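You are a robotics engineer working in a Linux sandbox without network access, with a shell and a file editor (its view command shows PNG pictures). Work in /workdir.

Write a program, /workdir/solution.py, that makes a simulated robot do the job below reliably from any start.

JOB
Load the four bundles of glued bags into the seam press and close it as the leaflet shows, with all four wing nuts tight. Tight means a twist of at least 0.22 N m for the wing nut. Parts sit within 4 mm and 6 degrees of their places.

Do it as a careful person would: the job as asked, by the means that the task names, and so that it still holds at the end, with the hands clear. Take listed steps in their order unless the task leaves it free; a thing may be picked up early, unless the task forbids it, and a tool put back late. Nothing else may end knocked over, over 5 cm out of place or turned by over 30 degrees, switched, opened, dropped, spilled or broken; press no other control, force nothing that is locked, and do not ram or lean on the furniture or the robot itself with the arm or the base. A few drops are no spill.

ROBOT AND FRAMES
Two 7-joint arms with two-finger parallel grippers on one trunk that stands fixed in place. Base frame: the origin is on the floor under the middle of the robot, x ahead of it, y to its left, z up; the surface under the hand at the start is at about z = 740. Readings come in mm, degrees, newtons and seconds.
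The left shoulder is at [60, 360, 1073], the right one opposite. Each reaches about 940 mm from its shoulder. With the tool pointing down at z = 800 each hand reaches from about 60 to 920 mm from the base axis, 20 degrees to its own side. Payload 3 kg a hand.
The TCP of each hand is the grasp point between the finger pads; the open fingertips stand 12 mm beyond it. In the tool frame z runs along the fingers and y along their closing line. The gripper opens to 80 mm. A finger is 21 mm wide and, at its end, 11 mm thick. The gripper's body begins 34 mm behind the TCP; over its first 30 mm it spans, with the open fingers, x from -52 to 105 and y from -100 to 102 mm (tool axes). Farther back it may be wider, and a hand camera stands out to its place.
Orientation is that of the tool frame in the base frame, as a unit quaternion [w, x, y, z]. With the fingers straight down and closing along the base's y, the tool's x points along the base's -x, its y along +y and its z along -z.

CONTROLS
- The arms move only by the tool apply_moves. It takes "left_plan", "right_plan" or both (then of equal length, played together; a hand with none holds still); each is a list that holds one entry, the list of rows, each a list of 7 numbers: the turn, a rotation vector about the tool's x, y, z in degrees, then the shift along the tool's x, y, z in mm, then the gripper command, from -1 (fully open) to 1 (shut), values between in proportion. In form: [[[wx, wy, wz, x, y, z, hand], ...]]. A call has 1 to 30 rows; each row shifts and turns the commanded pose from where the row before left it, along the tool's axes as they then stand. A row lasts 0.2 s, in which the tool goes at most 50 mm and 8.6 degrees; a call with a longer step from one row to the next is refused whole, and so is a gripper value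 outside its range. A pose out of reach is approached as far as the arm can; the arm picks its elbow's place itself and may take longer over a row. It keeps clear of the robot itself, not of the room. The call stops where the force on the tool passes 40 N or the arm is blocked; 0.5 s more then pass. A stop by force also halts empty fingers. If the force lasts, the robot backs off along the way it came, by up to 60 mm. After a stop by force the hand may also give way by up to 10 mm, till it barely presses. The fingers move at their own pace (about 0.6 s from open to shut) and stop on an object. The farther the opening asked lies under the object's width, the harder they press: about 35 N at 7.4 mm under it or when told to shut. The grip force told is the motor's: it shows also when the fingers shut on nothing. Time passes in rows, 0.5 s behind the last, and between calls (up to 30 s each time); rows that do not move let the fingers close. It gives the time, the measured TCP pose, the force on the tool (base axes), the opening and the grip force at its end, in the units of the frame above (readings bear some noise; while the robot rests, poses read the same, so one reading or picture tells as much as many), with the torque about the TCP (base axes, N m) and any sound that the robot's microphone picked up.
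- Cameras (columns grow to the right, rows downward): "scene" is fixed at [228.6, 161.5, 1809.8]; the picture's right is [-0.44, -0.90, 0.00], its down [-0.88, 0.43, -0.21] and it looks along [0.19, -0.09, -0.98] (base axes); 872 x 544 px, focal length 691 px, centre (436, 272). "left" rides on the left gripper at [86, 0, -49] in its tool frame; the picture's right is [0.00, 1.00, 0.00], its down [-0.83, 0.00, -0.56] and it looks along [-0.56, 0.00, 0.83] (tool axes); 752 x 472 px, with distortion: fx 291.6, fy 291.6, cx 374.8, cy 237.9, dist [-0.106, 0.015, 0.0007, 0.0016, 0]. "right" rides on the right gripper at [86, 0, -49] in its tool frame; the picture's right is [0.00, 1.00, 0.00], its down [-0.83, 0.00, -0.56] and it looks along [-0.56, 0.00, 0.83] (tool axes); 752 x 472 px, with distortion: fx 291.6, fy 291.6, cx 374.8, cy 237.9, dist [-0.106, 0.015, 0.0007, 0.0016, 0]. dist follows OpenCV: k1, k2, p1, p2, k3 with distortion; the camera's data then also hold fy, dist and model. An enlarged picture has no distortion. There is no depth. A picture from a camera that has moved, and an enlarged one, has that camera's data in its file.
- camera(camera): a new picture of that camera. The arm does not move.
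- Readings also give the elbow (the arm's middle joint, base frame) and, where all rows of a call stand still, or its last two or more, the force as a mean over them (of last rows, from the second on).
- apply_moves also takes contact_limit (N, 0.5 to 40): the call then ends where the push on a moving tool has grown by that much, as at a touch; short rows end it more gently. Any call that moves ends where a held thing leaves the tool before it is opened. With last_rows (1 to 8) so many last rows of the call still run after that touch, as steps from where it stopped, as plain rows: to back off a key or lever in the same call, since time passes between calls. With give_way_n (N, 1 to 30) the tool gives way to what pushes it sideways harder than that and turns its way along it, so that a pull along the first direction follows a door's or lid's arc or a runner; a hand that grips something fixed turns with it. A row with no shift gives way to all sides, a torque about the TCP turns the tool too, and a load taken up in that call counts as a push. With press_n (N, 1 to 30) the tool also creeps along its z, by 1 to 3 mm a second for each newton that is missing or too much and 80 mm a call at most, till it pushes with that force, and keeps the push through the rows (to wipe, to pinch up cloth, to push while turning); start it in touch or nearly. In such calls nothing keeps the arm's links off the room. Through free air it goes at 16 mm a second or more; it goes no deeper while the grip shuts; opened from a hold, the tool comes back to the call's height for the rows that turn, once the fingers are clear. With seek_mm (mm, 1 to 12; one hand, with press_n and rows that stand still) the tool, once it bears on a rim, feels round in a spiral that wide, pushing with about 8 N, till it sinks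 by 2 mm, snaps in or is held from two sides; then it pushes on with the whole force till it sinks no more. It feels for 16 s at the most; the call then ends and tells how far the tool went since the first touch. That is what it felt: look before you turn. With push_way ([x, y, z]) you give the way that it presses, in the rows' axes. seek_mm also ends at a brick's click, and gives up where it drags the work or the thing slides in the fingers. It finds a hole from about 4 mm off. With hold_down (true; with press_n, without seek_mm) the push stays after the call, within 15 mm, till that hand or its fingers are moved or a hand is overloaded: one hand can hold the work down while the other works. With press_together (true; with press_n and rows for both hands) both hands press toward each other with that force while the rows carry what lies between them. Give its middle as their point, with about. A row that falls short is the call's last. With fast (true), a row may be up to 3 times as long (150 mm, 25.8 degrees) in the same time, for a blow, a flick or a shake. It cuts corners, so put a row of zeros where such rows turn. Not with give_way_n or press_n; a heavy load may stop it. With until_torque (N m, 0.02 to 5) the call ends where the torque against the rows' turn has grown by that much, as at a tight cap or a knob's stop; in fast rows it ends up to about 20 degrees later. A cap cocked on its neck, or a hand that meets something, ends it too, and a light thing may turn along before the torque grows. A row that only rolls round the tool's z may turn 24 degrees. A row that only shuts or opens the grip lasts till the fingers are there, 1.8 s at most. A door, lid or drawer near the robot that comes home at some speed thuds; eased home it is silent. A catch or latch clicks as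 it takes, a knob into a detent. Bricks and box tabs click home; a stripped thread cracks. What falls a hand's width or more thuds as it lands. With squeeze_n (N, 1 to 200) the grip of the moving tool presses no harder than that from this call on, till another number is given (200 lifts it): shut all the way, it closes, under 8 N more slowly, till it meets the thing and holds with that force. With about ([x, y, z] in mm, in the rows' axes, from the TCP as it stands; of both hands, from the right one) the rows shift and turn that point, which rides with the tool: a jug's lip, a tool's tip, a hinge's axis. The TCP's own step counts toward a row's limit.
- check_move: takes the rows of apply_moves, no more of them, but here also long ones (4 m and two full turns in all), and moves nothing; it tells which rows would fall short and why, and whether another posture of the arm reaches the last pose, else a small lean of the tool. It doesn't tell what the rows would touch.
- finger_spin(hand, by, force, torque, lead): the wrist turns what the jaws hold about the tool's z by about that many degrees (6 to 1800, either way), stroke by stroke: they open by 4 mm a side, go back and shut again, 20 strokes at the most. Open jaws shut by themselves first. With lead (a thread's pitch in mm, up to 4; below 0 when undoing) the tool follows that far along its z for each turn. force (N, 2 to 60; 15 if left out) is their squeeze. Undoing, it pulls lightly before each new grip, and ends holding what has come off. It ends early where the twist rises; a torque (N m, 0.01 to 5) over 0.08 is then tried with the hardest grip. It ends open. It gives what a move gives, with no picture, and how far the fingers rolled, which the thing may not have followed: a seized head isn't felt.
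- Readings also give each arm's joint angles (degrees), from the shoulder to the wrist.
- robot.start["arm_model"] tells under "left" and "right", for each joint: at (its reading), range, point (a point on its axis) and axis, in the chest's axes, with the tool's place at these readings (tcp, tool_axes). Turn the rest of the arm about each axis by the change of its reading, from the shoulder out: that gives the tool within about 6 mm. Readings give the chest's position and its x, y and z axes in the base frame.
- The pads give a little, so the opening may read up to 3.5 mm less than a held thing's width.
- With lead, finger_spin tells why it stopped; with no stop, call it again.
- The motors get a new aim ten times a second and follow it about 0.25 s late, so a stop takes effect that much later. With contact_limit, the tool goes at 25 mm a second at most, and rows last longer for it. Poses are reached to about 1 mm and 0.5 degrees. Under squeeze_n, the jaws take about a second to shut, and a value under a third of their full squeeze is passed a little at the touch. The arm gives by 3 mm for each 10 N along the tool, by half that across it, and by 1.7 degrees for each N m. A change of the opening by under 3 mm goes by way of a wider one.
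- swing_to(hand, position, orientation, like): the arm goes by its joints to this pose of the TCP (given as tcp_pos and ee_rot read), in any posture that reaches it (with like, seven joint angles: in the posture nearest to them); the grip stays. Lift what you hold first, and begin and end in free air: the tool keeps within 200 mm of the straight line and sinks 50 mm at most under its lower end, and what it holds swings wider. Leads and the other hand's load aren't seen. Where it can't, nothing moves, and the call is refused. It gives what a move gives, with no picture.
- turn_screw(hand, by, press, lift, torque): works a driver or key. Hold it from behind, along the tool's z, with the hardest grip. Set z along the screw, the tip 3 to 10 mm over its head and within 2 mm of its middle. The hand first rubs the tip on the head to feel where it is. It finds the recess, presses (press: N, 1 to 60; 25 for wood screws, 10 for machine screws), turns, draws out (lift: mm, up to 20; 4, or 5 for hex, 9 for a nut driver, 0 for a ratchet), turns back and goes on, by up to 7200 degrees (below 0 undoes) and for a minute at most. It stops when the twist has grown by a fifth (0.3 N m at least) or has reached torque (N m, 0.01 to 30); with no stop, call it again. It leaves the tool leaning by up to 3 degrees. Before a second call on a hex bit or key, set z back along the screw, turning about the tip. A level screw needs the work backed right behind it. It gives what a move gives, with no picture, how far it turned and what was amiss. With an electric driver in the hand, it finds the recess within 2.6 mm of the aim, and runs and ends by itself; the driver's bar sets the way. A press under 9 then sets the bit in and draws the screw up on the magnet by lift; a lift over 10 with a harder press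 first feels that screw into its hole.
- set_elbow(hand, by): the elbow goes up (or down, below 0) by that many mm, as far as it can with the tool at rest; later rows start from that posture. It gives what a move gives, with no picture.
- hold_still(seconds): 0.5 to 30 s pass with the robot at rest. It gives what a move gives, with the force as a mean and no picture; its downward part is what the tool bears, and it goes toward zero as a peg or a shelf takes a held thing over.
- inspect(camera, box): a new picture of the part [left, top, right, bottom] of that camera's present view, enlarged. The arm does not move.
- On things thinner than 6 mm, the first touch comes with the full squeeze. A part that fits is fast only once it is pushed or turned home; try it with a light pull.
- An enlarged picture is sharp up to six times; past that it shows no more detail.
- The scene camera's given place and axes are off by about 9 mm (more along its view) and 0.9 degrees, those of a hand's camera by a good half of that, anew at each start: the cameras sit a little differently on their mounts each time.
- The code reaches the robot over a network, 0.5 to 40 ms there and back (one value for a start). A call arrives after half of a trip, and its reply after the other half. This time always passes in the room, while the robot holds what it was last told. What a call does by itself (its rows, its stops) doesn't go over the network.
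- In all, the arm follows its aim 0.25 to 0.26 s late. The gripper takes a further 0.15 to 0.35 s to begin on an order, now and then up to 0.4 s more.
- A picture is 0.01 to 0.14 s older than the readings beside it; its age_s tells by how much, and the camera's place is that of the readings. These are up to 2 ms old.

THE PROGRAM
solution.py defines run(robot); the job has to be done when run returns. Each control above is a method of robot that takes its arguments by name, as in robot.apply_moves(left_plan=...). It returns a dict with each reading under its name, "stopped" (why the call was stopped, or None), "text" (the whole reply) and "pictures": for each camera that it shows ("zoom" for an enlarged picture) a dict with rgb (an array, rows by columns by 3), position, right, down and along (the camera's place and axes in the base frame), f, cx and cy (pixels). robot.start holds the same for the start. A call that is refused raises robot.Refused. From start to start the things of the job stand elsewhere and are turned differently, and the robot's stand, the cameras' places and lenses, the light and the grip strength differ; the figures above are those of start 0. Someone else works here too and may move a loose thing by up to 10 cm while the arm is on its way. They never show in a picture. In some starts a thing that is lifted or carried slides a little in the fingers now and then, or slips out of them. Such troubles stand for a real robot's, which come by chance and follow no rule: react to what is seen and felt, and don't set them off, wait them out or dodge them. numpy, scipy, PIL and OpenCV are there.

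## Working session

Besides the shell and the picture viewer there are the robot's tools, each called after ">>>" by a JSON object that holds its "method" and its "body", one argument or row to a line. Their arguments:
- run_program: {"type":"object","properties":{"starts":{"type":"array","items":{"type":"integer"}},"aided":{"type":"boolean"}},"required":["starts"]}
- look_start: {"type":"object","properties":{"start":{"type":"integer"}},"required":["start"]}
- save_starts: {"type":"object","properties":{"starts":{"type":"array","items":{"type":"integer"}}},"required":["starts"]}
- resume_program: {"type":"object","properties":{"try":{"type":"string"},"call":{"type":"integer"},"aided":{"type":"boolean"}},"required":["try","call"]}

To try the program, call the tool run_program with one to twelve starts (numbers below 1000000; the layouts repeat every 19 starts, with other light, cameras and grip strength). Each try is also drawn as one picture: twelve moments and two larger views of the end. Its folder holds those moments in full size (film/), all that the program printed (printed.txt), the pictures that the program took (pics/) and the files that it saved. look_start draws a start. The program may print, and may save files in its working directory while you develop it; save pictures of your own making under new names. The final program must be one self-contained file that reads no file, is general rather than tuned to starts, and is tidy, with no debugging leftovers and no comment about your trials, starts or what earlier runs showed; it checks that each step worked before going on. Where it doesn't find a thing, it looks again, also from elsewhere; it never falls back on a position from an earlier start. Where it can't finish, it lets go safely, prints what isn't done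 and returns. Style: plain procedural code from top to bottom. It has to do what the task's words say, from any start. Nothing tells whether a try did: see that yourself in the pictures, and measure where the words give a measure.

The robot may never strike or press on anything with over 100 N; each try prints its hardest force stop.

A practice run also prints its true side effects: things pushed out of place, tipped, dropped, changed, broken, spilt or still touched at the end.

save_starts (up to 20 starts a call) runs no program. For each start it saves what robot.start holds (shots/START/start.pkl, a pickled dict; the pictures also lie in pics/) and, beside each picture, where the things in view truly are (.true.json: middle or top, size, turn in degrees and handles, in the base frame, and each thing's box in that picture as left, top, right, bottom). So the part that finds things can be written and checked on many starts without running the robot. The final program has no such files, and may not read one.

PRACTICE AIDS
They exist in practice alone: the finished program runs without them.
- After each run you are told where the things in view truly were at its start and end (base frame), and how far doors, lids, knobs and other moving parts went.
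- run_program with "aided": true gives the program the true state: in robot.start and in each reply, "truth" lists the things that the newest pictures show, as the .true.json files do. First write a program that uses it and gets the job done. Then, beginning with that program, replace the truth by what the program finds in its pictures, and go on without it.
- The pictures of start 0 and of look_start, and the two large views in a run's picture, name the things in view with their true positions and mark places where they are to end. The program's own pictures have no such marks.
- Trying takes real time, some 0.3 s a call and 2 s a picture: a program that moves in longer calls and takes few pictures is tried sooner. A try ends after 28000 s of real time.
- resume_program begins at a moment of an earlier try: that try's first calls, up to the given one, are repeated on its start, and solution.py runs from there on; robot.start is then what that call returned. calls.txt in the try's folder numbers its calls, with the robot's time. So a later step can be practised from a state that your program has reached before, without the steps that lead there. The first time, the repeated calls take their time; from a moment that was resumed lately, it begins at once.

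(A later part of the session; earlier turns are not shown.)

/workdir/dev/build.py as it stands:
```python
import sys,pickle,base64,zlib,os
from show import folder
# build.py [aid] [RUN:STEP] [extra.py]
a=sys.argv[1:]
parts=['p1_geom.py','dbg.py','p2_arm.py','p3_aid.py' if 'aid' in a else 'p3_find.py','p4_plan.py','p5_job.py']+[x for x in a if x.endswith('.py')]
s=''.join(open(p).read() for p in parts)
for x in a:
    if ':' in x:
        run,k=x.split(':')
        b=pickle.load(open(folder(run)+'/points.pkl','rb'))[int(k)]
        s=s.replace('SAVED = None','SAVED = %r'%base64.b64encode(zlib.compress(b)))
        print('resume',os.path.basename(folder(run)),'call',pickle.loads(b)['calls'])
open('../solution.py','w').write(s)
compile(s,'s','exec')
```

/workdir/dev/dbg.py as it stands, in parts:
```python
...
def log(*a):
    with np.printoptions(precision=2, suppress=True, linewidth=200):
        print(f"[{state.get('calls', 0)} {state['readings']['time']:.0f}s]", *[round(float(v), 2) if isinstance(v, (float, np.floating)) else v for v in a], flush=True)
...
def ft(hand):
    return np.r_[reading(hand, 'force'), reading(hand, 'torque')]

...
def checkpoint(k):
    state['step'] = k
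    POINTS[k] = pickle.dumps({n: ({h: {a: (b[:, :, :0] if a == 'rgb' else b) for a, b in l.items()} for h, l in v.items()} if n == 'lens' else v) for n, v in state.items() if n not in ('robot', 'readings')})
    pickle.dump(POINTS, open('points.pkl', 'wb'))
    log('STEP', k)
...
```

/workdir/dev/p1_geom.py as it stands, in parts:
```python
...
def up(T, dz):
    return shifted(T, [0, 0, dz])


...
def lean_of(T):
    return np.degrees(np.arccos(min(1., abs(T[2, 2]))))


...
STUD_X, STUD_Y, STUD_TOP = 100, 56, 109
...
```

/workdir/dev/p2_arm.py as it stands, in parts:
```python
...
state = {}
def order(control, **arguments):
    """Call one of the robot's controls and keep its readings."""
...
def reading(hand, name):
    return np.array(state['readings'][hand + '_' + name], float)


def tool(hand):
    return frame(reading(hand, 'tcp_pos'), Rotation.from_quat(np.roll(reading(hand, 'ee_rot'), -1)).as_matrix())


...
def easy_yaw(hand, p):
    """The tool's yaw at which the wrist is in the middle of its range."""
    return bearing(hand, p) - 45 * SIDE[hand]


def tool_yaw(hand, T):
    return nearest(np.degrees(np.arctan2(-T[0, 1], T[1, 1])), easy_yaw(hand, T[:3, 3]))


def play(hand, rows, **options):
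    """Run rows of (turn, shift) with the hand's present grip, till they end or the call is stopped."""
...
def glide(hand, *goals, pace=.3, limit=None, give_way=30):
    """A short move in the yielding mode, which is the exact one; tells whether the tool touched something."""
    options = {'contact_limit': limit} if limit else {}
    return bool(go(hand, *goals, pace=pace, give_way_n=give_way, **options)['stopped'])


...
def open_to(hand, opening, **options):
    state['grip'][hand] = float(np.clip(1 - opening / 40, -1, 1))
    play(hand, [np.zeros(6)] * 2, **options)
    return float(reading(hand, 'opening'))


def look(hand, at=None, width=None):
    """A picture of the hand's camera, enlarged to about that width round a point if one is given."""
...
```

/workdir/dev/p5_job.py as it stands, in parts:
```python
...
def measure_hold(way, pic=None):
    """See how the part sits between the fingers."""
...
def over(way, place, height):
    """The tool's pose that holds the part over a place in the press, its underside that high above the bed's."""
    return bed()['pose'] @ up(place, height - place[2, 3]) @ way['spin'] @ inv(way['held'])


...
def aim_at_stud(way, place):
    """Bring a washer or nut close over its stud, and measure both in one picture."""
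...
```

```bash
cd /workdir; cat dev/p5_job.py; cat dev/x2.py
```

```text
# ---------------------------------------------------------------- picking and placing

CARRY = 135
HOPS = [(0, 0)] + [(r * np.cos(a), r * np.sin(a)) for r, n in ((1, 6), (2, 12)) for a in np.arange(n) * 2 * np.pi / n]


class Setback(Exception):
    """A step went wrong in a way that a new look and another try may mend."""


def refit(pic, thing, sigma, hands=()):
    """The pose of a thing in a picture, where the other things and these hands may hide parts of it."""
    more = [(HAND + finger_shape(reading(hand, 'opening')), tool(hand)) for hand in hands]
    sigma = np.array(sigma, float)
    if thing['name'] == 'washer':
        sigma[5] = .01
    pose, quality = fit(pic, SHAPE[thing['name']], thing['pose'], sigma, covers(thing) + more)
    log('    fit', pic['hand'], thing['name'], untwist(inv(thing['pose']) @ pose), quality)  # DEV
    return pose, quality


def close_look(hand, part):
    return look(hand, middle(part['name'], part['pose']), 100) if part['name'] in SMALL else look(hand)


def back(G, distance):
    return G @ frame((0, 0, -distance))


def refresh_neighbours(pic, part):
    """Measure anew the press and the loose things round a part, so that the gaps between them are known."""
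    for thing in state['things']:
        points = put(thing['pose'], surface(thing['name']))
        near = np.linalg.norm(points[:, :2] - part['pose'][:2, 3], axis=1).min() < (130 if thing is bed() else 70)
        if near and thing is not part and thing['name'] != 'leaflet' and (thing is bed() or not thing['loaded']):
            pose, quality = refit(pic, thing, [3, 3, 1, .2, .2, 1])
            if quality > .75 and in_view(pic, points).mean() > .5:
                move_press(pose) if thing is bed() else thing.update(pose=lying(pose))


def sight(hand, part, sigma, pic=None):
    pose, quality = refit(pic or close_look(hand, part), part, sigma)
    if quality < .62:
        raise Setback('is not where it was seen')
    part['pose'] = lying(pose)


def fetch(way):
    """Grip a part and lift it."""
    hand, part, rel = way['hand'], way['part'], way['rel']
    log('FETCH', part['name'], hand, part['pose'][:3, 3], 'rel', rel[:3, 3], tool_yaw(hand, part['pose'] @ rel), lean_of(rel), 'open', way['opening'], 'cost', way['cost'])  # DEV
    park(OTHER[hand])
    rise(hand)
    swing(hand, up(back(part['pose'] @ rel, 120), 80))
    state['grip'][hand] = 1 - way['opening'] / 40
    go(hand, back(part['pose'] @ rel, 120))
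    pic = look(hand)
    sight(hand, part, [4, 4, 1.5, .3, .3, 3], None if part['name'] in SMALL else pic)
    refresh_neighbours(pic, part)
    gap = room(part['pose'] @ rel, way['width'], obstacles(state['things'], part['pose'], part))
    log('  gap', gap)  # DEV
    if gap < ROOM - .5:
        return False
    state['grip'][hand] = 1 - (way['width'] + min(gap, 10)) / 40
    blocked = glide(hand, back(part['pose'] @ rel, 26), pace=.12, limit=8)
    if not blocked:
        sight(hand, part, [1, 1, .7, .1, .1, 1])
        G = part['pose'] @ rel
        blocked = glide(hand, back(G, 21), G, pace=.08, limit=6) and (inv(tool(hand)) @ G)[2, 3] > 2.5
    if blocked:
        state['blocked'].append(part['pose'] @ rel)
        raise Setback('could not be reached: the hand touched something')
    opening = open_to(hand, 0)
    log('  opening', opening, ft(hand))  # DEV
    if not way['width'] - 4 < opening < way['width'] + 2:
        raise Setback('was not gripped')
    way.update(held=inv(rel), origin=tool(hand))
    carry(way, back(tool(hand), 25), up(back(tool(hand), 25), max(TABLE + CARRY - part['pose'][2, 3] - 22, 40)))
    return True


def holding(way):
    return 'held' in way and state['grip'][way['hand']] > .9 and reading(way['hand'], 'opening') > way['width'] - 4


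def check_hold(way):
    way['part']['pose'] = tool(way['hand']) @ way['held']
    if not holding(way):
        raise Setback('slipped out of the fingers')


def carry(way, *goals):
    stopped = go(way['hand'], *goals, pace=.6)['stopped']
    check_hold(way)
    if stopped:
        raise Setback('met something on its way')


def measure_hold(way, pic=None):
    """See how the part sits between the fingers."""
    part = way['part']
    check_hold(way)
    pic = pic or close_look(way['hand'], part)
    across = np.abs(way['held'][1, :3]) if part['name'] != 'washer' else np.zeros(3)
    sigma = np.r_[2 - 1.6 * across, .5 + 1.5 * across] if part['name'] != 'washer' else np.array([1.5, 1.5, 2, 1.5, 1.5, .01])
    pose, quality = max((fit(pic, SHAPE[part['name']], part['pose'], sigma * [1, 1, 1, k, k, k]) for k in (.5, 3)), key=lambda pair: pair[1])
    log('    in hand', untwist(inv(part['pose']) @ pose), quality)  # DEV
    if quality < .55:
        raise Setback('has shifted in the fingers')
    way['held'], part['pose'] = inv(pic['tool']) @ pose, pose


def lower(way, depth, limit=4, **options):
    """Lower a held part that far, or till a second touch confirms the first; gives the way that is left."""
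    hand = way['hand']
    z = tool(hand)[2, 3] - depth
    for _ in range(2):
        touched = glide(hand, up(tool(hand), z - tool(hand)[2, 3]), pace=.07, limit=limit, **options)
        check_hold(way)
        if not touched:
            break
    log('  left', tool(hand)[2, 3] - z)  # DEV
    return tool(hand)[2, 3] - z


def over(way, place, height):
    """The tool's pose that holds the part over a place in the press, its underside that high above the bed's."""
    return bed()['pose'] @ up(place, height - place[2, 3]) @ way['spin'] @ inv(way['held'])


def let_go(way, gap=5):
    hand = way['hand']
    state['grip'][hand] = 1 - (way['width'] + gap) / 40
    glide(hand, back(tool(hand), 1))
    open_to(hand, way['width'] + gap)
    glide(hand, back(tool(hand), 30), pace=.2)


def set_down(way, G):
    """Take a held part to the table, where the tool's pose G puts it."""
    hand = way['hand']
    high = max(TABLE + CARRY + 25, tool(hand)[2, 3])
    carry(way, up(tool(hand), high - tool(hand)[2, 3]), up(back(G, 25), high - back(G, 25)[2, 3]), back(G, 25), back(G, 12))
    lower(way, 18)
    let_go(way)


def shift(way, spot):
    if fetch(way):
        measure_hold(way)
        set_down(way, spot @ inv(way['held']))
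        way['part']['pose'] = flat(np.r_[way['part']['pose'][:2, 3], TABLE], yaw_of(way['part']['pose']))


def seat(way, place, **options):
    """Lower a part onto what lies under its place, and let go."""
    check_hold(way)
    if lower(way, way['part']['pose'][2, 3] - bed()['pose'][2, 3] - place[2, 3] + 5, **options) > 9.5:
        raise Setback('does not go down to its place')
    let_go(way)


def lay_bundle(way, place):
    hand = way['hand']
    carry(way, over(way, place, CARRY))
    carry(way, over(way, place, place[2, 3] + 28))
    pic = look(hand)
    measure_hold(way, pic)
    under = top_board()
    pose, quality = refit(pic, under, [2, 2, 1, .1, .1, .4])
    if quality < .6:
        raise Setback('was not put in: the press is not where it was seen')
    move_press(level(pose) @ inv(under['pose']) @ bed()['pose'])
    glide(hand, over(way, place, place[2, 3] + 20), pace=.1)
    seat(way, place)


def thread_on(way, place, hop):
    """Lower a part onto its studs, trying a little to each side where it meets their tops."""
    hand = way['hand']
    glide(hand, over(way, place, STUD_TOP + 4), pace=.15)
    top, last = tool(hand)[2, 3] - 4, np.zeros(2)
    for offset in hop * np.array(HOPS):
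        if (offset != last).any():
            glide(hand, shifted(tool(hand), np.r_[offset - last, 3]), pace=.1)
        last = offset
        touched = glide(hand, up(tool(hand), top - 8 - tool(hand)[2, 3]), pace=.04, limit=3)
        log('  hop', offset, touched, tool(hand)[2, 3] - top, ft(hand))  # DEV
        check_hold(way)
        if not touched or tool(hand)[2, 3] < top - 4:
            return seat(way, place, limit=5, give_way=2)
    raise Setback('does not go onto the studs')


def lay_board(way, place):
    hand, part = way['hand'], way['part']
    carry(way, over(way, place, CARRY))
    measure_hold(way)
    carry(way, over(way, place, STUD_TOP + 12))
    pic = look(OTHER[hand], put(bed()['pose'], [0, 0, 80]), 340)
    seen_bed, bed_quality = refit(pic, bed(), [3, 3, 1, .2, .2, .5], [hand])
    seen_part, part_quality = refit(pic, part, [3, 3, 1, .3, .3, .5], [hand])
    if min(bed_quality, part_quality) < .6:
        raise Setback('was not put in: the press is not where it was seen')
    move_press(level(part['pose']) @ inv(level(seen_part)) @ level(seen_bed))
    thread_on(way, place, 1.6)


def lay_bar(way, place):
    hand = way['hand']
    outward = 35 * np.sign(place[0, 3]) * bed()['pose'][:3, 0]
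    carry(way, shifted(over(way, place, CARRY), outward))
    carry(way, shifted(over(way, place, STUD_TOP + 15), outward))
    pic = look(hand)
    measure_hold(way, pic)
    studs = [piece for b in (-1, 1) for piece in stud(place[0, 3], STUD_Y * b, place[2, 3])]
    pose, quality = fit(pic, studs, bed()['pose'], [2, 2, 1, .1, .1, .3], covers(bed()))
    log('    studs', untwist(inv(bed()['pose']) @ pose), quality)  # DEV
    if quality < .55:
        raise Setback('was not put in: the studs are not where they were seen')
    move_press(pose)
    glide(hand, over(way, place, STUD_TOP + 8), pace=.2)
    thread_on(way, place, 1.5)


def aim_at_stud(way, place):
    """Bring a washer or nut close over its stud, and measure both in one picture."""
    hand, part = way['hand'], way['part']
    measure_hold(way)
    carry(way, over(way, place, CARRY + 15))
    glide(hand, over(way, place, STUD_TOP + 15), pace=.2)
    check_hold(way)
    foot = bed()['pose'] @ flat((*place[:2, 3], 0), 0)
    pic = look(hand, put(foot, [0, 0, STUD_TOP + 5]), 90)
    measure_hold(way, pic)
    pose, quality = fit(pic, stud(0, 0, place[2, 3] + 1), foot, [2, 2, 1, .03, .03, .01], [(SHAPE[part['name']], part['pose'])])
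    log('    stud', tool(hand)[:3, :3].T @ (pose - foot)[:3, 3], quality)  # DEV
    if quality < .5:
        raise Setback('was not put in: the stud is not where it was seen')
    move_press(shifted(bed()['pose'], put(pose, [0, 0, STUD_TOP]) - put(foot, [0, 0, STUD_TOP])))


def lay_washer(way, place):
    aim_at_stud(way, place)
    thread_on(way, place, 1.)


def sits(part, place):
    """Whether a part lies at a place in the press, to within what the job allows."""
    off = inv(bed()['pose'] @ place) @ part['pose']
    askew = 0 if part['name'] in SMALL else abs(nearest(yaw_of(off), 0, 180))
    return np.linalg.norm(off[:3, 3]) < 4.5 and lean_of(off) < 5 and askew < 5


def check_seat(hand, part, place):
    """Look whether a part that was let go lies at its place."""
    go(hand, up(tool(hand), max(TABLE + 165 - tool(hand)[2, 3], 50)))
    part['pose'] = bed()['pose'] @ place
    pic = look(hand)
    pose, quality = refit(pic, bed(), [2, 2, 1, .1, .1, .5])
    if quality > .6:
        move_press(pose)
    part['pose'] = bed()['pose'] @ place
    sight(hand, part, [2, 2, 2, 1, 1, 1], None if part['name'] in SMALL else pic)
    if not sits(part, place):
        raise Setback('does not lie at its place')
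    part.update(pose=bed()['pose'] @ place, loaded=True)


def recover(way, trouble):
    """Put back what the hand still holds, and look at everything anew."""
    hand = way['hand']
    print(f"The {way['part']['name']} {trouble}; looking again.")
    if holding(way):
        try:
            set_down(way, way['origin'])
        except Setback:
            pass
    open_to(hand, max(way['opening'], reading(hand, 'opening')))
    go(hand, back(tool(hand), 30), pace=.4)
    survey()


def clear_round_press():
    """Move aside the small parts that the hands could not get at once the press stands loaded."""
    for _ in range(12):
        things = state['things']
        stack = [dict(name=name, pose=bed()['pose'] @ place) for name, place, _ in STEPS[:6]]
        for part in things:
            def works(moved, most=5):
                later = [thing for thing in things if thing is not part and thing['name'] not in STACK] + stack
                return any(way['cost'] < most for way in ways_to_pick(moved, later))
            if part['name'] in SMALL + ('clamp bar',) and not part['loaded'] and not works(part, 10):
                way, spot = way_to_shift(part, things, works)
                if way:
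                    break
        else:
            return
        try:
            shift(way, spot)
        except Setback as trouble:
            recover(way, trouble)


def load(name, place, lay):
    for _ in range(8):
        loose = [thing for thing in state['things'] if thing['name'] == name and not thing['loaded']]
        for part in loose:
            if sits(part, place):
                part.update(pose=bed()['pose'] @ place, loaded=True)
                return True
        ways = [way_to_load(part, bed()['pose'] @ place, state['things']) for part in loose]
        way = min(filter(None, ways), key=lambda way: way['cost'])
        try:
            if fetch(way):
                lay(way, place)
                check_seat(way['hand'], way['part'], place @ way['spin'])
                return True
        except Setback as trouble:
            recover(way, trouble)
    return False


def lay_nut(way, place):
    raise KeyboardInterrupt


STACK = ('bundle', 'middle board', 'top board')
STEPS = ([('bundle', flat((0, POCKET_Y * side, 24), 0), lay_bundle) for side in (1, -1)]
         + [('middle board', flat((0, 0, 42), 0), lay_board)]
         + [('bundle', flat((0, POCKET_Y * side, 48), 0), lay_bundle) for side in (1, -1)]
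         + [('top board', flat((0, 0, 66), 0), lay_board)]
         + [('clamp bar', flat((STUD_X * end, 0, 78), 90), lay_bar) for end in (1, -1)]
         + [('washer', flat((STUD_X * a, STUD_Y * b, 90), 0), lay_washer) for a, b in CORNERS]
         + [('wing nut', flat((STUD_X * a, STUD_Y * b, 99), 0), lay_nut) for a, b in CORNERS])


def main():
    if 'things' not in state:
        get_ready()
    for k, (name, place, lay) in enumerate(STEPS):
        if k < state.get('step', 0): continue  # DEV
        checkpoint(k)  # DEV
        if k == 2:
            clear_round_press()
        if not load(name, place, lay):
            print('Not done:', name)
            return


def run(robot):
    begin(robot)
    restore()  # DEV
    try:
        main()
    finally:
        dump()

def lay_nut(way, place):
    hand = way['hand']
    aim_at_stud(way, place)
    glide(hand, over(way, place, STUD_TOP + 4), pace=.15)
    z0 = tool(hand)[2, 3] - 4
    t = glide(hand, up(tool(hand), -12), pace=.03, limit=3)
    log('touch', t, tool(hand)[2, 3] - z0, ft(hand), reading(hand, 'joint angles'))
    measure_hold(way)
    state['way'], state['z0'] = way, z0
    checkpoint(99)
    raise KeyboardInterrupt
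STEPS = [(n, p, lay_nut if n == 'wing nut' else l) for n, p, l in STEPS]
_main = main
def main():
    try: _main()
    except KeyboardInterrupt: pass
```

View /workdir/start0/pics/000_scene.png

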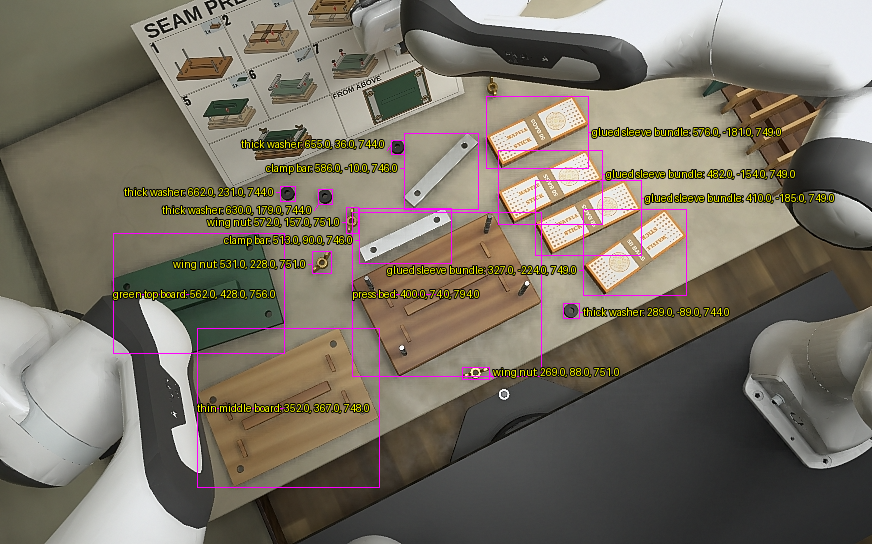

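```bash
cd /workdir; ls runs; cat dev/show.py dev/pr.sh dev/tplan.py dev/tsurv.py dev/x3.py dev/x1.py; cd dev; ./pr.sh 023 | tail -150
```

```text
002_start3
003_start0
004_start0
005_start0
006_start0
007_start0
008_start0
009_start0
010_start0
011_start0
012_start0
013_start0
014_start19
014_start20
015_start19
015_start20
015_start21
015_start22
015_start23
015_start24
015_start25
015_start26
015_start27
015_start28
016_start29
016_start30
016_start31
016_start32
016_start33
016_start34
016_start35
016_start36
016_start37
017_start0
018_start0
019_start0
020_start0
021_start0
022_start11
022_start4
023_start4
import sys,pickle,glob,cv2,numpy as np
def folder(run):
    r,_,st=str(run).partition('.')
    return glob.glob(f'/workdir/runs/{int(r):03d}_'+(f'start{st}' if st else '*'))[0]
def load(run):
    d=folder(run)
    P=pickle.load(open(d+'/pics.pkl','rb'))
    for p in P: p['rgb']=cv2.imdecode(p['png'],1)
    return P
def draw(p,marks=True,k=1):
    im=cv2.resize(p['rgb'],None,fx=k,fy=k,interpolation=cv2.INTER_CUBIC)[:,:,::-1].copy()
    for uv,good in (p.get('marks',[]) if marks else []):
        for u,g in zip(uv,good):
            u=np.rint((u+.5)*k-.5).astype(int)
            cv2.circle(im,(int(u[0]),int(u[1])),1 if k>1 else 0,(255,255,0) if g else (0,0,255),-1)
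            if k==1 and 0<=u[1]<im.shape[0] and 0<=u[0]<im.shape[1]-1: im[u[1],u[0]+1]=(255,255,0) if g else (0,0,255)
    cv2.putText(im,str(p.get('call','')),(5,20),0,.7,(255,0,255),2)
    return im
def sheet(ims,n=2,name='/workdir/pics/a.png',scale=1):
    h,w=ims[0].shape[:2]
    ims=[cv2.resize(i,(int(w*scale),int(h*scale)),interpolation=cv2.INTER_AREA) for i in ims]
    n=min(n,len(ims))
    while len(ims)%n: ims.append(ims[0]*0)
    cv2.imwrite(name,np.vstack([np.hstack(ims[i:i+n]) for i in range(0,len(ims),n)]))
if __name__=='__main__':
    P=load(sys.argv[1]); print([p['call'] for p in P])
    a=[x for x in sys.argv[2:] if x!='n']
    sel=[p for p in P if not a or any((int(x.split('-')[0])<=p['call']<=int(x.split('-')[-1])) for x in a)]
    n=len(sel)
    sheet([draw(p,'n' not in sys.argv) for p in sel],2 if n<=6 else 3 if n<=12 else 4,scale=1 if n<=4 else .85 if n<=6 else .66 if n<=12 else .5)
cat /workdir/runs/$1*/printed.txt | grep -v "stopped in row.*touch" | cut -c1-${2:-140}
import pickle,time
for f in ('p1_geom.py','p2_arm.py','p4_plan.py'): exec(open(f).read())
L=pickle.load(open('layouts.pkl','rb'))
STEPS=[('bundle',[flat((0,s*POCKET_Y,23),0) for s in (1,-1)]),('middle board',[flat((0,0,41),0)]),('bundle',[flat((0,s*POCKET_Y,47),0) for s in (1,-1)]),('top board',[flat((0,0,65),0)]),
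 ('clamp bar',[flat((s*STUD_X,0,75),90) for s in (1,-1)]),('washer',[flat((a*STUD_X,b*STUD_Y,87),0) for a,b in CORNERS]),('wing nut',[flat((a*STUD_X,b*STUD_Y,96),0) for a,b in CORNERS])]
for i in range(19):
    t0=time.time()
    things=[]
    for n,T in L[i]:
        if not any(t['name']==n and apart(t['pose'],T)<5 for t in things): things.append(dict(name=n,pose=T,loaded=n=='bed'))
    bed=[t for t in things if t['name']=='bed'][0]['pose']
    state['table']=cv2.convexHull(obstacles(things,bed,None,np.inf)[:,:2].astype(np.float32))
    full=[dict(name=n,pose=bed@p,loaded=True) for n,ps in STEPS[:4] for p in ps]
    out=[]
    def clear():
      for t in things:
        if t['name'] in ('clamp bar','washer','wing nut'):
            def works(p,most=5):
                later=[o for o in things if o is not t and o['name'] not in ('bundle','middle board','top board')]+full
                return any(w['cost']<most for w in ways_to_pick(p,later))
            if not works(t,11):
                way,spot=way_to_shift(t,things,works)
                out.append(f"[clear {t['name']} {t['pose'][:2,3]} -> {None if way is None else (spot[:2,3],way['hand'][0],round(way['cost'],1),round(way['opening']-way['width'],1),round(lean_of(way['rel'])))}]")
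                if way: t['pose']=spot
    for k,(name,places) in enumerate(STEPS):
        if k==1: clear()
        for p in places:
            ways=[way_to_load(t,bed@p,things) for t in things if t['name']==name and not t['loaded']]
            if not ways: continue
            way=min(filter(None,ways),key=lambda w:w['cost'],default=None)
            if way is None: out.append(f'NONE {name}'); continue
            if way['cost']>5: out.append(f"{name[:6]}:{way['hand'][0]}{way['cost']:.0f}")
            way['part'].update(pose=bed@p@way['spin'],loaded=True)
    print(i,round(time.time()-t0,1),' '.join(out).replace('array','').replace('np.float64',''))
import sys,glob,pickle,re,numpy as np
from p1_geom import *
L=pickle.load(open('layouts.pkl','rb'))
for d in sorted(glob.glob(f'/workdir/runs/{int(sys.argv[1]):03d}_*')):
    i=int(d.split('start')[1])%19
    S=pickle.load(open(d+'/state.pkl','rb')); txt=open(d+'/printed.txt').read()
    err=lambda n,T:min([apart(T,W) for m,W in L[i] if m==n] or [-1])
    e=[err(t['name'],t['pose']) for t in S['things']]
    print(d[-12:],i,len(S['things']),len(L[i]),'calls',S['calls'],re.findall(r'real (\d+)',txt),'surveys',txt.count('  survey'),'med',round(np.median(e),1),[(t['name'],t['pose'][:3,3].round().tolist(),round(x)) for t,x in zip(S['things'],e) if x>4 or abs(t['pose'][2,3]-740)>3.5])

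def main():
    get_ready()
    checkpoint(0)

def main():
    park('right')
    nut = [t for t in state['things'] if t['name'] == 'wing nut' and abs(t['pose'][0, 3] - 531) < 3][0]
    c = put(nut['pose'], [0, 0, 11])
    rise('left')
    for yaw, tilt, below, dist in ((27, -20, 0, 260), (27, 30, 0, 200), (-63, -20, 0, 260), (-18, -5, 0, 200), (-153, -20, 0, 260)):
        G = aimed_at(c, dist, yaw, tilt, below)
        log(G[:3, 3])
        swing('left', up(G, 60))
        go('left', G)
        look('left', c, 50)
        go('left', up(G, 60))
[113 150s]   left 4.29
[118 155s]     fit right bed [ 0.56  0.02 -0.96 -0.02  0.04 -0.  ] 0.94
[118 155s]     fit right bundle [-2.16 -0.2  -0.6  -0.    0.06  0.19] 0.98
[118 155s] STEP 2
[118 155s] FETCH clamp bar right [522.09  84.91 738.37] rel [60.   0.  14.5] 86.77 0.0 open 33.74 cost 2.71
[123 163s]     fit right clamp bar [-0.43 -0.67 -0.3  -0.    0.01 -0.14] 0.99
[123 163s]     fit right bed [-0.88 -0.36 -0.4   0.05  0.03  0.1 ] 0.9
[123 163s]     fit right clamp bar [-0.45 -0.39 -0.09  0.    0.   -0.08] 1.0
[123 163s]   gap 9.44
[125 168s]     fit right clamp bar [ 1.35  0.2   1.   -0.   -0.02 -0.14] 0.85
[127 173s]   opening 23.3 [ 0.4   0.    0.7  -0.17 -0.01 -0.03]
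[128 174s]     * apply_moves ['stopped in row 7 (right hand): the held thing left the tool; the commanded pose is now the measured one']
The clamp bar slipped out of the fingers; looking again.
[137 188s]     press bed [-2.12  0.05  0.54  0.15  0.11  0.21] 0.89
[140 188s]     spot clamp bar [1.0] [521.51  86.45 738.5 ] 0.17
[141 188s]     spot bundle [1.0] [420.9   -9.53 766.27] 0.65
[142 188s]     spot bundle [0.95] [350.1   -9.31 767.29] 0.83
[143 188s]     spot bundle [0.74] [353.09   1.27 778.77] 0.99
[143 188s]     spot bundle [0.93, 0.0, 0.0, 0.0, 0.0, 0.0, 0.97] [343.08 -10.47 758.89] 17.19
[144 188s]     spot bundle [0.82] [421.95   3.   780.  ] 0.23
[144 188s]     spot bundle [0.93, 0.0, 0.0, 0.0, 0.0, 0.97, 1.0] [416.   -10.69 760.24] 13.48
[145 188s]     spot bundle [0.89] [426.88  11.25 796.94] 0.19
[146 188s]     spot bundle [0.51] [499.45  96.09 809.6 ] 0.07
[146 188s]     spot bundle [0.51, 0.73, 0.69, 0.74, 0.73, 0.77, 0.7] [499.77 113.9  814.77] 22.92
[147 188s]     spot bundle [0.57] [498.39  98.4  823.36] 0.05
[147 188s]     spot bundle [0.55, 0.74, 0.74, 0.76, 0.71, 0.74, 0.76] [500.41 114.06 813.62] 22.54
[148 188s]     spot bundle [0.5] [498.01  75.4  810.02] 0.01
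[148 188s]     spot bundle [0.5, 0.72, 0.73, 0.73, 0.72, 0.38, 0.73] [494.78 108.04 832.94] 29.8
[149 188s]     spot bundle [0.57] [497.99 100.55 838.36] 0.08
[149 188s]     spot bundle [0.5, 0.77, 0.6, 0.71, 0.73, 0.7, 0.74] [500.46 113.92 813.13] 22.41
[149 188s]   survey left {'bundle': 1}
[154 266s]   survey right {}
[154 266s] FETCH wing nut right [502.43 -77.42 740.45] rel [ 0.    0.   17.23] -51.27 24.0 open 23.98 cost 7.29
[161 276s]     fit right wing nut [-0.06 -1.37 -0.73  0.05 -0.03  0.22] 0.74
[161 276s]     fit right bed [-0.8  -0.43 -0.    0.09 -0.09 -0.06] 0.9
[161 276s]     fit right clamp bar [ 1.19 -0.99  0.07 -0.    0.   -0.17] 1.0
[161 276s]     fit right bundle [-4.17 -2.55 -0.07  0.   -0.01 -0.  ] 0.64
[161 276s]   gap 8.42
[163 281s]     fit right wing nut [ 0.16  0.33 -0.1  -0.   -0.01 -0.53] 0.81
The wing nut could not be reached: the hand touched something; looking again.
[173 299s]     press bed [-1.05 -0.14  0.28  0.1   0.07  0.12] 0.89
[176 299s]     spot bundle [0.94] [350.93  -2.69 769.24] 0.55
[176 299s]   survey left {}
[176 299s] FETCH wing nut right [502.85 -76.85 739.59] rel [ 0.    0.   17.23] -51.58 24.0 open 23.82 cost 15.44
[183 314s]     fit right wing nut [-1.42  0.82  0.66  0.05  0.01 -0.19] 0.79
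[183 314s]     fit right bed [-2.02  0.83  0.17  0.09 -0.07 -0.22] 0.95
[183 314s]     fit right clamp bar [-1.21  0.22  0.08 -0.01  0.   -0.14] 0.99
[183 314s]     fit right bundle [ 2.44 -0.86 -0.02  0.    0.01 -0.05] 0.68
[183 314s]   gap 7.69
[185 320s]     fit right wing nut [-0.27 -0.12 -0.19  0.   -0.01  0.23] 0.8
The wing nut could not be reached: the hand touched something; looking again.
[195 338s]     press bed [-2.94  0.5   0.8   0.2   0.13  0.14] 0.87
[197 338s]   survey left {}
[197 338s] FETCH wing nut right [502.22 -78.63 740.03] rel [ 0.    0.   17.23] -51.45 24.0 open 24.7 cost 22.81
[204 352s]     fit right wing nut [ 0.19 -1.61 -1.67  0.03  0.02  0.53] 0.72
[204 352s]     fit right bed [-1.66 -0.11 -0.44  0.07 -0.16 -0.12] 0.91
[204 352s]     fit right clamp bar [ 0.73 -0.88 -0.08  0.    0.   -0.13] 1.0
[204 352s]     fit right bundle [-1.75 -2.57 -0.07  0.01 -0.    0.02] 0.71
[204 352s]   gap 9.71
[206 357s]     fit right wing nut [-0.03  0.69  0.53 -0.    0.   -0.44] 0.78
The wing nut could not be reached: the hand touched something; looking again.
[216 376s]     press bed [-0.95 -0.98  0.7   0.03  0.09 -0.06] 0.89
[218 376s]   survey left {}
[218 376s] FETCH wing nut right [503.56 -77.99 738.84] rel [ 0.    0.   17.23] -51.4 24.0 open 25.55 cost 30.43
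[225 390s]     fit right wing nut [ 1.84 -0.12  1.26 -0.34  0.05  0.17] 0.71
[225 390s]     fit right bed [-0.52  1.03  0.03  0.09 -0.03 -0.13] 0.83
[225 390s]     fit right clamp bar [ 1.97  0.84  0.46 -0.01 -0.01  0.18] 0.96
[225 390s]     fit right bundle [-1.31 -4.93 -0.11  0.01 -0.01  0.46] 0.74
[225 390s]   gap 7.09
[227 395s]     fit right wing nut [-1.3   0.19 -0.11 -0.01 -0.01 -0.12] 0.8
The wing nut could not be reached: the hand touched something; looking again.
[237 413s]     press bed [-1.91  0.84  1.    0.12  0.12 -0.03] 0.92
[239 413s]   survey left {}
[239 413s] FETCH wing nut right [502.2  -78.01 740.1 ] rel [ 0.    0.   17.23] -51.35 24.0 open 24.32 cost 39.04
[246 427s]     fit right wing nut [-0.15 -1.87  0.27 -0.08  0.02 -0.12] 0.8
[246 427s]     fit right bed [-1.48 -0.27  0.06  0.08 -0.05 -0.23] 0.94
[246 427s]     fit right clamp bar [ 0.26 -1.62  0.08 -0.    0.    0.01] 1.0
[246 427s]     fit right bundle [-1.85 -3.32 -0.1   0.01 -0.01  0.18] 0.68
[246 427s]   gap 8.2
[248 432s]     fit right wing nut [ 1.26  1.6  -0.38 -0.   -0.01 -0.04] 0.8
The wing nut could not be reached: the hand touched something; looking again.
[258 450s]     press bed [-1.04 -0.37  0.75  0.12  0.05 -0.05] 0.87
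[260 450s]   survey left {}
[260 450s] FETCH wing nut right [503.15 -76.73 739.95] rel [ 0.    0.   17.23] -51.53 24.0 open 23.81 cost 47.44
[267 464s]     fit right wing nut [-1.15  1.13  0.32 -0.07  0.01  0.18] 0.8
[267 464s]     fit right bed [-2.09  1.33 -0.02  0.1  -0.08 -0.28] 0.91
[267 464s]     fit right clamp bar [-1.11  1.32 -0.17 -0.    0.   -0.19] 0.99
[267 464s]     fit right bundle [ 1.48 -5.47 -0.11  0.01 -0.    0.48] 0.55
[267 464s]   gap 7.92
[269 470s]     fit right wing nut [ 1.39 -0.19 -0.44 -0.   -0.01 -0.03] 0.78
The wing nut could not be reached: the hand touched something; looking again.
[279 488s]     press bed [ 0.68  1.56  1.03  0.17  0.01 -0.25] 0.93
[282 488s]     spot bundle [1.0] [419.31  -7.47 765.91] 0.59
[283 488s]     spot bundle [0.89] [420.96   6.33 781.57] 0.18
[283 488s]   survey left {}
[283 488s] FETCH wing nut left [501.85 -76.38 739.72] rel [ 0.    0.   22.92] -161.43 12.0 open 45.44 cost 8.08
[288 498s]     fit left wing nut [-1.35 -0.74  0.41 -0.04  0.08  0.24] 0.73
[288 498s]     fit left bed [-0.55 -0.07  1.47 -0.02 -0.09 -0.25] 0.86
[288 498s]     fit left clamp bar [-0.29 -1.11  0.32  0.   -0.   -0.  ] 0.83
[288 498s]     fit left bundle [-4.87  0.19  0.22  0.    0.    0.14] 0.58
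[288 498s]   gap 3.91
[290 503s]     fit left wing nut [-1.    1.43 -0.12 -0.01  0.   -0.1 ] 0.84
[292 508s]   opening 40.8 [-1.   -0.4  -0.5   0.01  0.    0.  ]
[294 510s]     in hand [-0.22 -0.09 -0.13  0.17  0.29 -0.29] 0.8
[297 519s]   left 6.6
[300 523s] FETCH washer left [265.4  -26.72 739.31] rel [ 0.    0.   17.23] -162.02 24.0 open 32 cost 2.94
[306 532s]     fit left washer [-1.97  1.21 -0.17  0.04 -0.    0.  ] 0.94
[306 532s]     fit left bed [-1.   -0.32 -0.52 -0.04 -0.1  -0.2 ] 0.87
[306 532s]     fit left bundle [-2.71  5.12 -0.02 -0.01  0.01  0.08] 0.68
[306 532s]   gap 14.15
[308 537s]     fit left washer [ 0.82 -0.73  1.24  0.01  0.01 -0.  ] 0.92
[310 542s]   opening 19.8 [ 0.4  -0.2  -0.8   0.01  0.03 -0.01]
[312 544s]     in hand [-0.78 -0.36  1.   -0.43  0.57 -0.  ] 0.99
[315 552s]   left 5.8
[318 556s] FETCH middle board right [369.57 313.02 739.31] rel [ 0.   0.  19.5] 100.99 0.0 open 26 cost 0.93
[325 568s]     fit right middle board [-1.99 -0.7   0.23 -0.02 -0.05 -0.08] 0.97
[325 568s]   gap 52.91
[327 573s]     fit right middle board [ 1.12 -0.18 -0.56  0.03 -0.03 -0.04] 0.93
[329 578s]   opening 15.4 [-0.3   0.2   0.7  -0.04  0.07  0.09]
[332 584s]     in hand [ 0.06  0.14 -3.88  0.21 -0.28 -0.14] 0.97
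[334 586s]     fit left bed [ 1.68  1.01  0.26  0.03 -0.01  0.32] 0.93
[334 586s]     fit left middle board [-1.25  0.72 -0.55 -0.18 -0.04  0.28] 0.94
[336 589s]   hop [0. 0.] True -1.7 [ 0.5  -0.9  -2.    0.   -0.01 -0.01]
[338 592s]   hop [1.6 0. ] True -0.8 [ 0.    0.7   0.6  -0.01  0.1  -0.08]
[340 595s]   hop [0.8  1.39] True -1.6 [-0.2   0.8   0.2   0.11 -0.02  0.01]
[342 597s]   hop [-0.8   1.39] True -0.7 [-1.8  -2.    5.   -0.12  0.11  0.02]
[344 600s]   hop [-1.6  0. ] True -0.5 [ 0.5   0.6  -1.7   0.    0.01  0.  ]
[346 603s]   hop [-0.8  -1.39] False -6.8 [-0.2  -0.3  -1.7   0.   -0.02  0.02]
[348 610s]   left 3.43
[353 616s]     fit right bed [-1.37  0.78 -1.66 -0.   -0.03  0.12] 0.89
[353 616s]     fit right middle board [ 0.37 -0.81 -0.84 -0.34 -0.12 -0.26] 0.98
[353 616s] STEP 3
real 539.3711984157562
Traceback (most recent call last):
  File "solution.py", line 1266, in run
    main()
    ~~~~^^
  File "solution.py", line 1284, in main
    try: _main()
         ~~~~~^^
  File "solution.py", line 1257, in main
    if not load(name, place, lay):
           ~~~~^^^^^^^^^^^^^^^^^^
  File "solution.py", line 1224, in load
    way = min(filter(None, ways), key=lambda way: way['cost'])
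ValueError: min() iterable argument is empty
```

```bash
cd /workdir/dev; export OMP_NUM_THREADS=1
cat > x4.py <<'EOF'

def lay_nut(way, place):
    hand = way['hand']
    aim_at_stud(way, place)
    glide(hand, over(way, place, STUD_TOP + 4), pace=.15)
    z0 = tool(hand)[2, 3] - 4
    state['way'], state['z0'] = way, z0
    checkpoint(98)
    t = glide(hand, up(tool(hand), -12), pace=.03, limit=3)
    log('touch', t, tool(hand)[2, 3] - z0, ft(hand), reading(hand, 'joint angles'))
    measure_hold(way)
    checkpoint(99)
    def show(tag):
        T = tool(hand)
        log(tag, T[:2, 3], T[2, 3] - z0, tool_yaw(hand, T) - easy_yaw(hand, T[:3, 3]), ft(hand), reading(hand, 'opening'))
    y = tool_yaw(hand, tool(hand)) - easy_yaw(hand, tool(hand)[:3, 3])
    play(hand, [np.zeros(6)] * 10, press_n=4)
    show('pressed')
    for k in range(int((y + 140) / 45)):
        play(hand, [[0, 0, 15, 0, 0, 0]] * 3 + [np.zeros(6)] * 2, press_n=4)
        show('turned')
    measure_hold(way)
    t = glide(hand, up(tool(hand), 3), pace=.02, limit=3)
    show('pull %s' % t)
    raise KeyboardInterrupt
STEPS = [(n, p, lay_nut) for n, p, l in STEPS if n == 'wing nut']
_main = main
def main():
    try: _main()
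    except KeyboardInterrupt: pass
EOF
python build.py x4.py
```

```text
(no output)
```

>>> {"method": "run_program", "body": {
  "starts": [11]
}}

```text
start 11: the program ran to its end; ended at 125 s after 107 calls; force stops 0; side effects: sp nut3 is still touched; picture: runs/024_start11/film.png
truly, at the start (base frame, mm): press bed middle [421.0, 129.0, 794.0], turned -90.0 degrees; glued sleeve bundle middle [355.0, -132.0, 749.0], turned -98.0 degrees; glued sleeve bundle middle [462.0, -266.0, 749.0], turned 88.0 degrees; thin middle board middle [412.0, 434.0, 748.0], turned -92.0 degrees; glued sleeve bundle middle [548.0, -128.0, 749.0], turned -87.0 degrees; glued sleeve bundle middle [636.0, -232.0, 749.0], turned 92.0 degrees; green top board middle [596.0, 434.0, 756.0], turned -89.0 degrees; clamp bar middle [551.0, 127.0, 746.0], turned -6.0 degrees; clamp bar middle [622.0, 103.0, 746.0], turned -15.0 degrees; thick washer middle [599.0, 271.0, 744.0], turned 42.0 degrees; thick washer middle [538.0, 276.0, 744.0], turned 129.0 degrees; thick washer middle [712.0, -27.0, 744.0], turned -101.0 degrees; thick washer middle [473.0, -98.0, 744.0], turned -170.0 degrees; wing nut middle [707.0, 244.0, 751.0], turned -160.0 degrees; wing nut middle [653.0, 250.0, 751.0], turned 86.0 degrees; wing nut middle [698.0, 86.0, 751.0], turned 46.0 degrees
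truly, at the end (base frame, mm): press bed middle [422.0, 129.0, 794.0], turned -90.0 degrees; glued sleeve bundle middle [355.0, -132.0, 749.0], turned -98.0 degrees; glued sleeve bundle middle [462.0, -266.0, 749.0], turned 88.0 degrees; thin middle board middle [412.0, 434.0, 748.0], turned -92.0 degrees; glued sleeve bundle middle [548.0, -128.0, 749.0], turned -87.0 degrees; glued sleeve bundle middle [636.0, -232.0, 749.0], turned 92.0 degrees; green top board middle [596.0, 434.0, 756.0], turned -89.0 degrees; clamp bar middle [551.0, 127.0, 746.0], turned -6.0 degrees; clamp bar middle [622.0, 103.0, 746.0], turned -15.0 degrees; thick washer middle [599.0, 271.0, 744.0], turned 42.0 degrees; thick washer middle [538.0, 276.0, 744.0], turned 129.0 degrees; thick washer middle [712.0, -27.0, 744.0], turned -101.0 degrees; thick washer middle [473.0, -98.0, 744.0], turned -170.0 degrees; wing nut middle [707.0, 244.0, 751.0], turned -160.0 degrees; wing nut middle [653.0, 250.0, 751.0], turned 86.0 degrees; wing nut middle [698.0, 86.0, 751.0], turned 46.0 degrees
0.98, 0.35] [699.63  85.58 740.12] 0.29
[65 63s]     spot wing nut [0.84, 0.35] [708.26 244.12 740.03] 0.75
[66 63s]     spot washer [0.99, 0.48] [474.48 -98.5  739.85] 0.41
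[67 63s]     spot washer [0.98, 0.09] [600.28 270.95 739.73] 0.66
[68 63s]     spot washer [0.97, 0.07] [539.43 275.51 739.69] 0.18
[69 63s]     spot washer [0.36, 0.3] [292.68 452.96 740.27] 0.1
[70 63s]     spot washer [0.37, 0.24] [292.49 197.91 739.97] 0.08
[71 63s]     spot washer [0.3, 0.17] [292.73 180.8  739.72] 0.32
[72 63s]     spot washer [0.18, 0.13] [289.51 127.39 740.15] 0.16
[73 63s]     spot washer [0.97] [714.02 -27.2  739.57] 0.38
[73 63s]   survey left {'bundle': 3}
[79 81s]     spot bundle [0.94] [ 465.46 -267.46  739.56] 0.15
[80 81s]     spot bundle [0.93] [ 632.8  -233.76  740.13] 0.07
[81 81s]     spot bundle [1.0] [ 355.12 -134.18  740.88] 0.11
[81 81s]   survey right {}
[81 81s] STEP 0
[81 81s] FETCH wing nut left [629.84 -86.07 740.28] rel [ 0.  0. 21.] -30.21 0.0 open 52 cost 0.26
[88 92s]     fit left wing nut [-0.39  1.02 -2.09  0.03  0.02 -0.31] 0.8
[88 92s]     fit left bundle [ 3.07 -0.18  0.33 -0.    0.01 -0.03] 0.87
[88 92s]     fit left bundle [ 2.16 -1.7  -0.56  0.01 -0.04 -0.03] 0.99
[88 92s]   gap 19.99
[90 97s]     fit left wing nut [ 0.13 -0.7   0.81  0.01 -0.01 -0.73] 0.77
[92 102s]   opening 40.6 [ 0.3  -0.1  -0.3   0.   -0.01 -0.02]
[94 105s]     in hand [-0.38 -0.01  0.76 -0.37  1.44  0.6 ] 0.85
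[97 110s]     in hand [ 0.01  0.77  0.52 -0.82 -0.43 -0.99] 0.8
[97 110s]     stud [1.04 2.08 0.61] 0.95
[98 112s] STEP 98
[99 114s]     * apply_moves ['stopped in row 8 (left hand): touch']
[99 114s] touch True -2.4 [-0.5   0.6   0.    0.03 -0.05  0.03] [ 36.4  17.    2.1 129.8  -2.7  34.5  10.9]
[100 114s]     in hand [ 0.04 -0.33 -0.33  0.3   0.16 -0.17] 0.8
[100 114s] STEP 99
[101 117s] pressed [477.4  29. ] -2.4 53.61 [-1.    1.2   5.8   0.09 -0.04  0.01] 40.6
[102 118s] turned [477.   27.8] -2.7 8.65 [-3.1  -0.7   3.4   0.06 -0.21 -0.03] 40.6
[103 120s] turned [476.7  28. ] -3.0 -36.45 [-2.3  -1.2   2.7  -0.12 -0.2  -0.03] 40.6
[104 121s] turned [478.4  28.8] -3.6 -81.35 [-4.5   2.1   4.4  -0.15 -0.07 -0.02] 40.6
[105 123s] turned [476.9  29.3] -3.6 -126.39 [-5.2   4.3   3.3  -0.01  0.04  0.02] 40.6
[106 123s]     in hand [ 0.43 -0.17  0.25  2.01 -1.81  0.4 ] 0.86
[107 125s]     * apply_moves ['stopped in row 6 (left hand): touch']
[107 125s] pull True [477.2  29.2] -3.6 -126.4 [ 0.7  -0.8  -0.6  -0.03 -0.03  0.01] 40.6
real 124.83358693122864
```

```bash
cd /workdir/dev; export OMP_NUM_THREADS=1
cat > x5.py <<'EOF'

def main():
    way, z0 = state['way'], state['z0']
    hand = way['hand']
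    def rel(): return tool_yaw(hand, tool(hand)) - easy_yaw(hand, tool(hand)[:3, 3])
    def show(tag):
        T = tool(hand)
        log(tag, T[:2, 3], T[2, 3] - z0, rel(), lean_of(T), ft(hand), reading(hand, 'opening'))
    def roll(a, **o):
        n = int(np.ceil(abs(a) / 23))
        return play(hand, [[0, 0, a / n, 0, 0, 0]] * n + [np.zeros(6)] * 2, **o)
    play(hand, [np.zeros(6)] * 5, press_n=4)
    show('pressed')
    roll(rel() + 90, press_n=4)
    show('turned')
    for k in range(5):
        open_to(hand, 52)
        show('opened')
        roll(-180, give_way_n=30)
        show('back')
        open_to(hand, 0)
        show('shut')
        roll(180, press_n=4, until_torque=.3)
        show('turned')
    r = order('finger_spin', hand=hand, by=720, lead=1.25, torque=.3)
    print(r['text'])
    show('spun')
    look(hand)
EOF
python build.py 24:99 x5.py
```

```text
resume 024_start11 call 100
```

>>> {"method": "resume_program", "body": {
  "try": "024_start11",
  "call": 100
}}

```text
start 11: the program ran to its end; ended at 218 s after 25 calls; force stops 0; side effects: none; picture: runs/025_start11/film.png
truly, at the start (base frame, mm): press bed middle [421.0, 129.0, 794.0], turned -90.0 degrees; glued sleeve bundle middle [355.0, -132.0, 749.0], turned -98.0 degrees; glued sleeve bundle middle [462.0, -266.0, 749.0], turned 88.0 degrees; thin middle board middle [412.0, 434.0, 748.0], turned -92.0 degrees; glued sleeve bundle middle [548.0, -128.0, 749.0], turned -87.0 degrees; glued sleeve bundle middle [636.0, -232.0, 749.0], turned 92.0 degrees; green top board middle [596.0, 434.0, 756.0], turned -89.0 degrees; clamp bar middle [551.0, 127.0, 746.0], turned -6.0 degrees; clamp bar middle [622.0, 103.0, 746.0], turned -15.0 degrees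; thick washer middle [599.0, 271.0, 744.0], turned 42.0 degrees; thick washer middle [538.0, 276.0, 744.0], turned 129.0 degrees; thick washer middle [712.0, -27.0, 744.0], turned -101.0 degrees; thick washer middle [473.0, -98.0, 744.0], turned -170.0 degrees; wing nut middle [707.0, 244.0, 751.0], turned -160.0 degrees; wing nut middle [653.0, 250.0, 751.0], turned 86.0 degrees; wing nut middle [698.0, 86.0, 751.0], turned 46.0 degrees
truly, at the end (base frame, mm): press bed middle [420.0, 128.0, 794.0], turned -91.0 degrees; glued sleeve bundle middle [355.0, -132.0, 749.0], turned -98.0 degrees; glued sleeve bundle middle [462.0, -266.0, 749.0], turned 88.0 degrees; thin middle board middle [412.0, 434.0, 748.0], turned -92.0 degrees; glued sleeve bundle middle [548.0, -128.0, 749.0], turned -87.0 degrees; glued sleeve bundle middle [636.0, -232.0, 749.0], turned 92.0 degrees; green top board middle [596.0, 434.0, 756.0], turned -89.0 degrees; clamp bar middle [551.0, 127.0, 746.0], turned -6.0 degrees; clamp bar middle [622.0, 103.0, 746.0], turned -15.0 degrees; thick washer middle [599.0, 271.0, 744.0], turned 42.0 degrees; thick washer middle [538.0, 276.0, 744.0], turned 129.0 degrees; thick washer middle [712.0, -27.0, 744.0], turned -101.0 degrees; thick washer middle [473.0, -98.0, 744.0], turned -170.0 degrees; wing nut middle [707.0, 244.0, 751.0], turned -160.0 degrees; wing nut middle [653.0, 250.0, 751.0], turned 86.0 degrees; wing nut middle [698.0, 86.0, 751.0], turned 46.0 degrees
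7.6] -3.3 -89.93 1.39 [-0.1   1.6   3.6   0.02 -0.03 -0.05] 40.6
[108 128s] opened [476.3  28. ] -4.7 -90.01 1.39 [ 0.   -0.2  -0.4  -0.01  0.    0.  ] 51.5
[109 132s] back [476.3  28.1] -4.3 90.1 1.62 [-0.1  -0.1   0.4   0.01 -0.02 -0.04] 51.5
[110 133s] shut [476.4  28.1] -4.6 90.09 1.73 [-0.5  -0.2  -0.3  -0.04  0.    0.02] 40.7
[111 136s] turned [476.6  29.3] -6.8 -90.13 1.15 [-0.5  -1.8   2.4  -0.08  0.   -0.03] 40.7
[112 138s] opened [476.1  30.4] -6.6 -89.85 1.53 [ 0.3  -0.5  -0.1  -0.01  0.02 -0.04] 51.5
[113 141s] back [475.8  28.9] -7.5 90.18 1.42 [ 0.3   0.7  -0.1  -0.03  0.   -0.01] 51.5
[114 142s] shut [475.8  28.8] -7.5 90.19 1.51 [-0.5  -0.1   0.5   0.01 -0.03  0.02] 40.9
[115 145s] turned [476.1  29.5] -9.7 -90.23 1.15 [-2.7   1.2   6.1  -0.32 -0.04  0.01] 40.9
[116 147s] opened [476.   29.6] -9.7 -90.23 1.04 [-0.9   1.   -1.    0.02  0.04 -0.02] 51.7
[117 150s] back [476.2  29.4] -9.5 90.11 1.42 [ 0.6   0.3  -1.1  -0.04  0.02  0.01] 51.7
[118 152s] shut [476.2  29.5] -9.4 90.1 1.42 [-0.6   0.5   0.1  -0.03  0.01  0.01] 41.0
[119 155s] turned [476.2  28. ] -8.6 -90.23 1.15 [-0.7   1.8   5.1  -0.23 -0.01 -0.02] 41.0
[120 156s] opened [476.1  28.1] -8.7 -90.46 1.15 [ 0.2   0.5  -0.3   0.    0.02  0.02] 51.9
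[121 159s] back [476.4  28.1] -8.6 90.21 1.49 [ 0.5   0.2  -0.4  -0.01  0.   -0.02] 51.9
[122 161s] shut [476.4  28.1] -8.5 90.21 1.49 [ 0.1  -0.6   1.1   0.01  0.   -0.01] 40.7
[123 164s] turned [476.1  28.2] -10.8 -90.24 1.53 [-2.8   3.1   3.8  -0.35  0.    0.  ] 40.7
[124 218s]     * finger_spin ['fingers rolled: 720.0', 'strokes: 6']
time: 218.1
left_tcp_pos: [475.4, 27.6, 859.6]
left_ee_rot: [-0.012, 0.999, 0.051, -0.003]
left_force: [-0.1, 0.2, 0.7]
left_mean force: [0.03, -0.25, -0.1]
left_torque: [-0.01, -0.02, -0.01]
left_opening: 61.6
left_gripper_force: 0.0
left_joint angles: [-0.6, 22.9, 38.4, 129.2, -25.5, 36.5, -117.4]
left_elbow: [245.3, 308.8, 1337.5]
right_tcp_pos: [560.7, -340.5, 1230.0]
right_ee_rot: [-0.001, 0.802, -0.598, 0.003]
right_force: [0.9, -0.2, 1.0]
right_mean force: [-0.01, 0.01, 0.04]
right_torque: [-0.01, -0.05, -0.04]
right_opening: 80.0
right_gripper_force: 0.1
right_joint angles: [5.7, -11.0, -3.1, 107.5, -0.6, 83.3, -103.8]
right_elbow: [81.7, -361.9, 1396.9]
chest position: [-0.4, -1.0, 1073.4]
chest axes: [[1.0, 0.0, 0.0], [0.0, 1.0, 0.0], [0.0, 0.0, 1.0]]
fingers rolled: 720.0
strokes: 6
[124 218s] spun [475.4  27.6] -8.6 -90.49 1.42 [-0.1   0.2   0.7  -0.01 -0.02 -0.01] 61.6
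real 126.51653170585632
```

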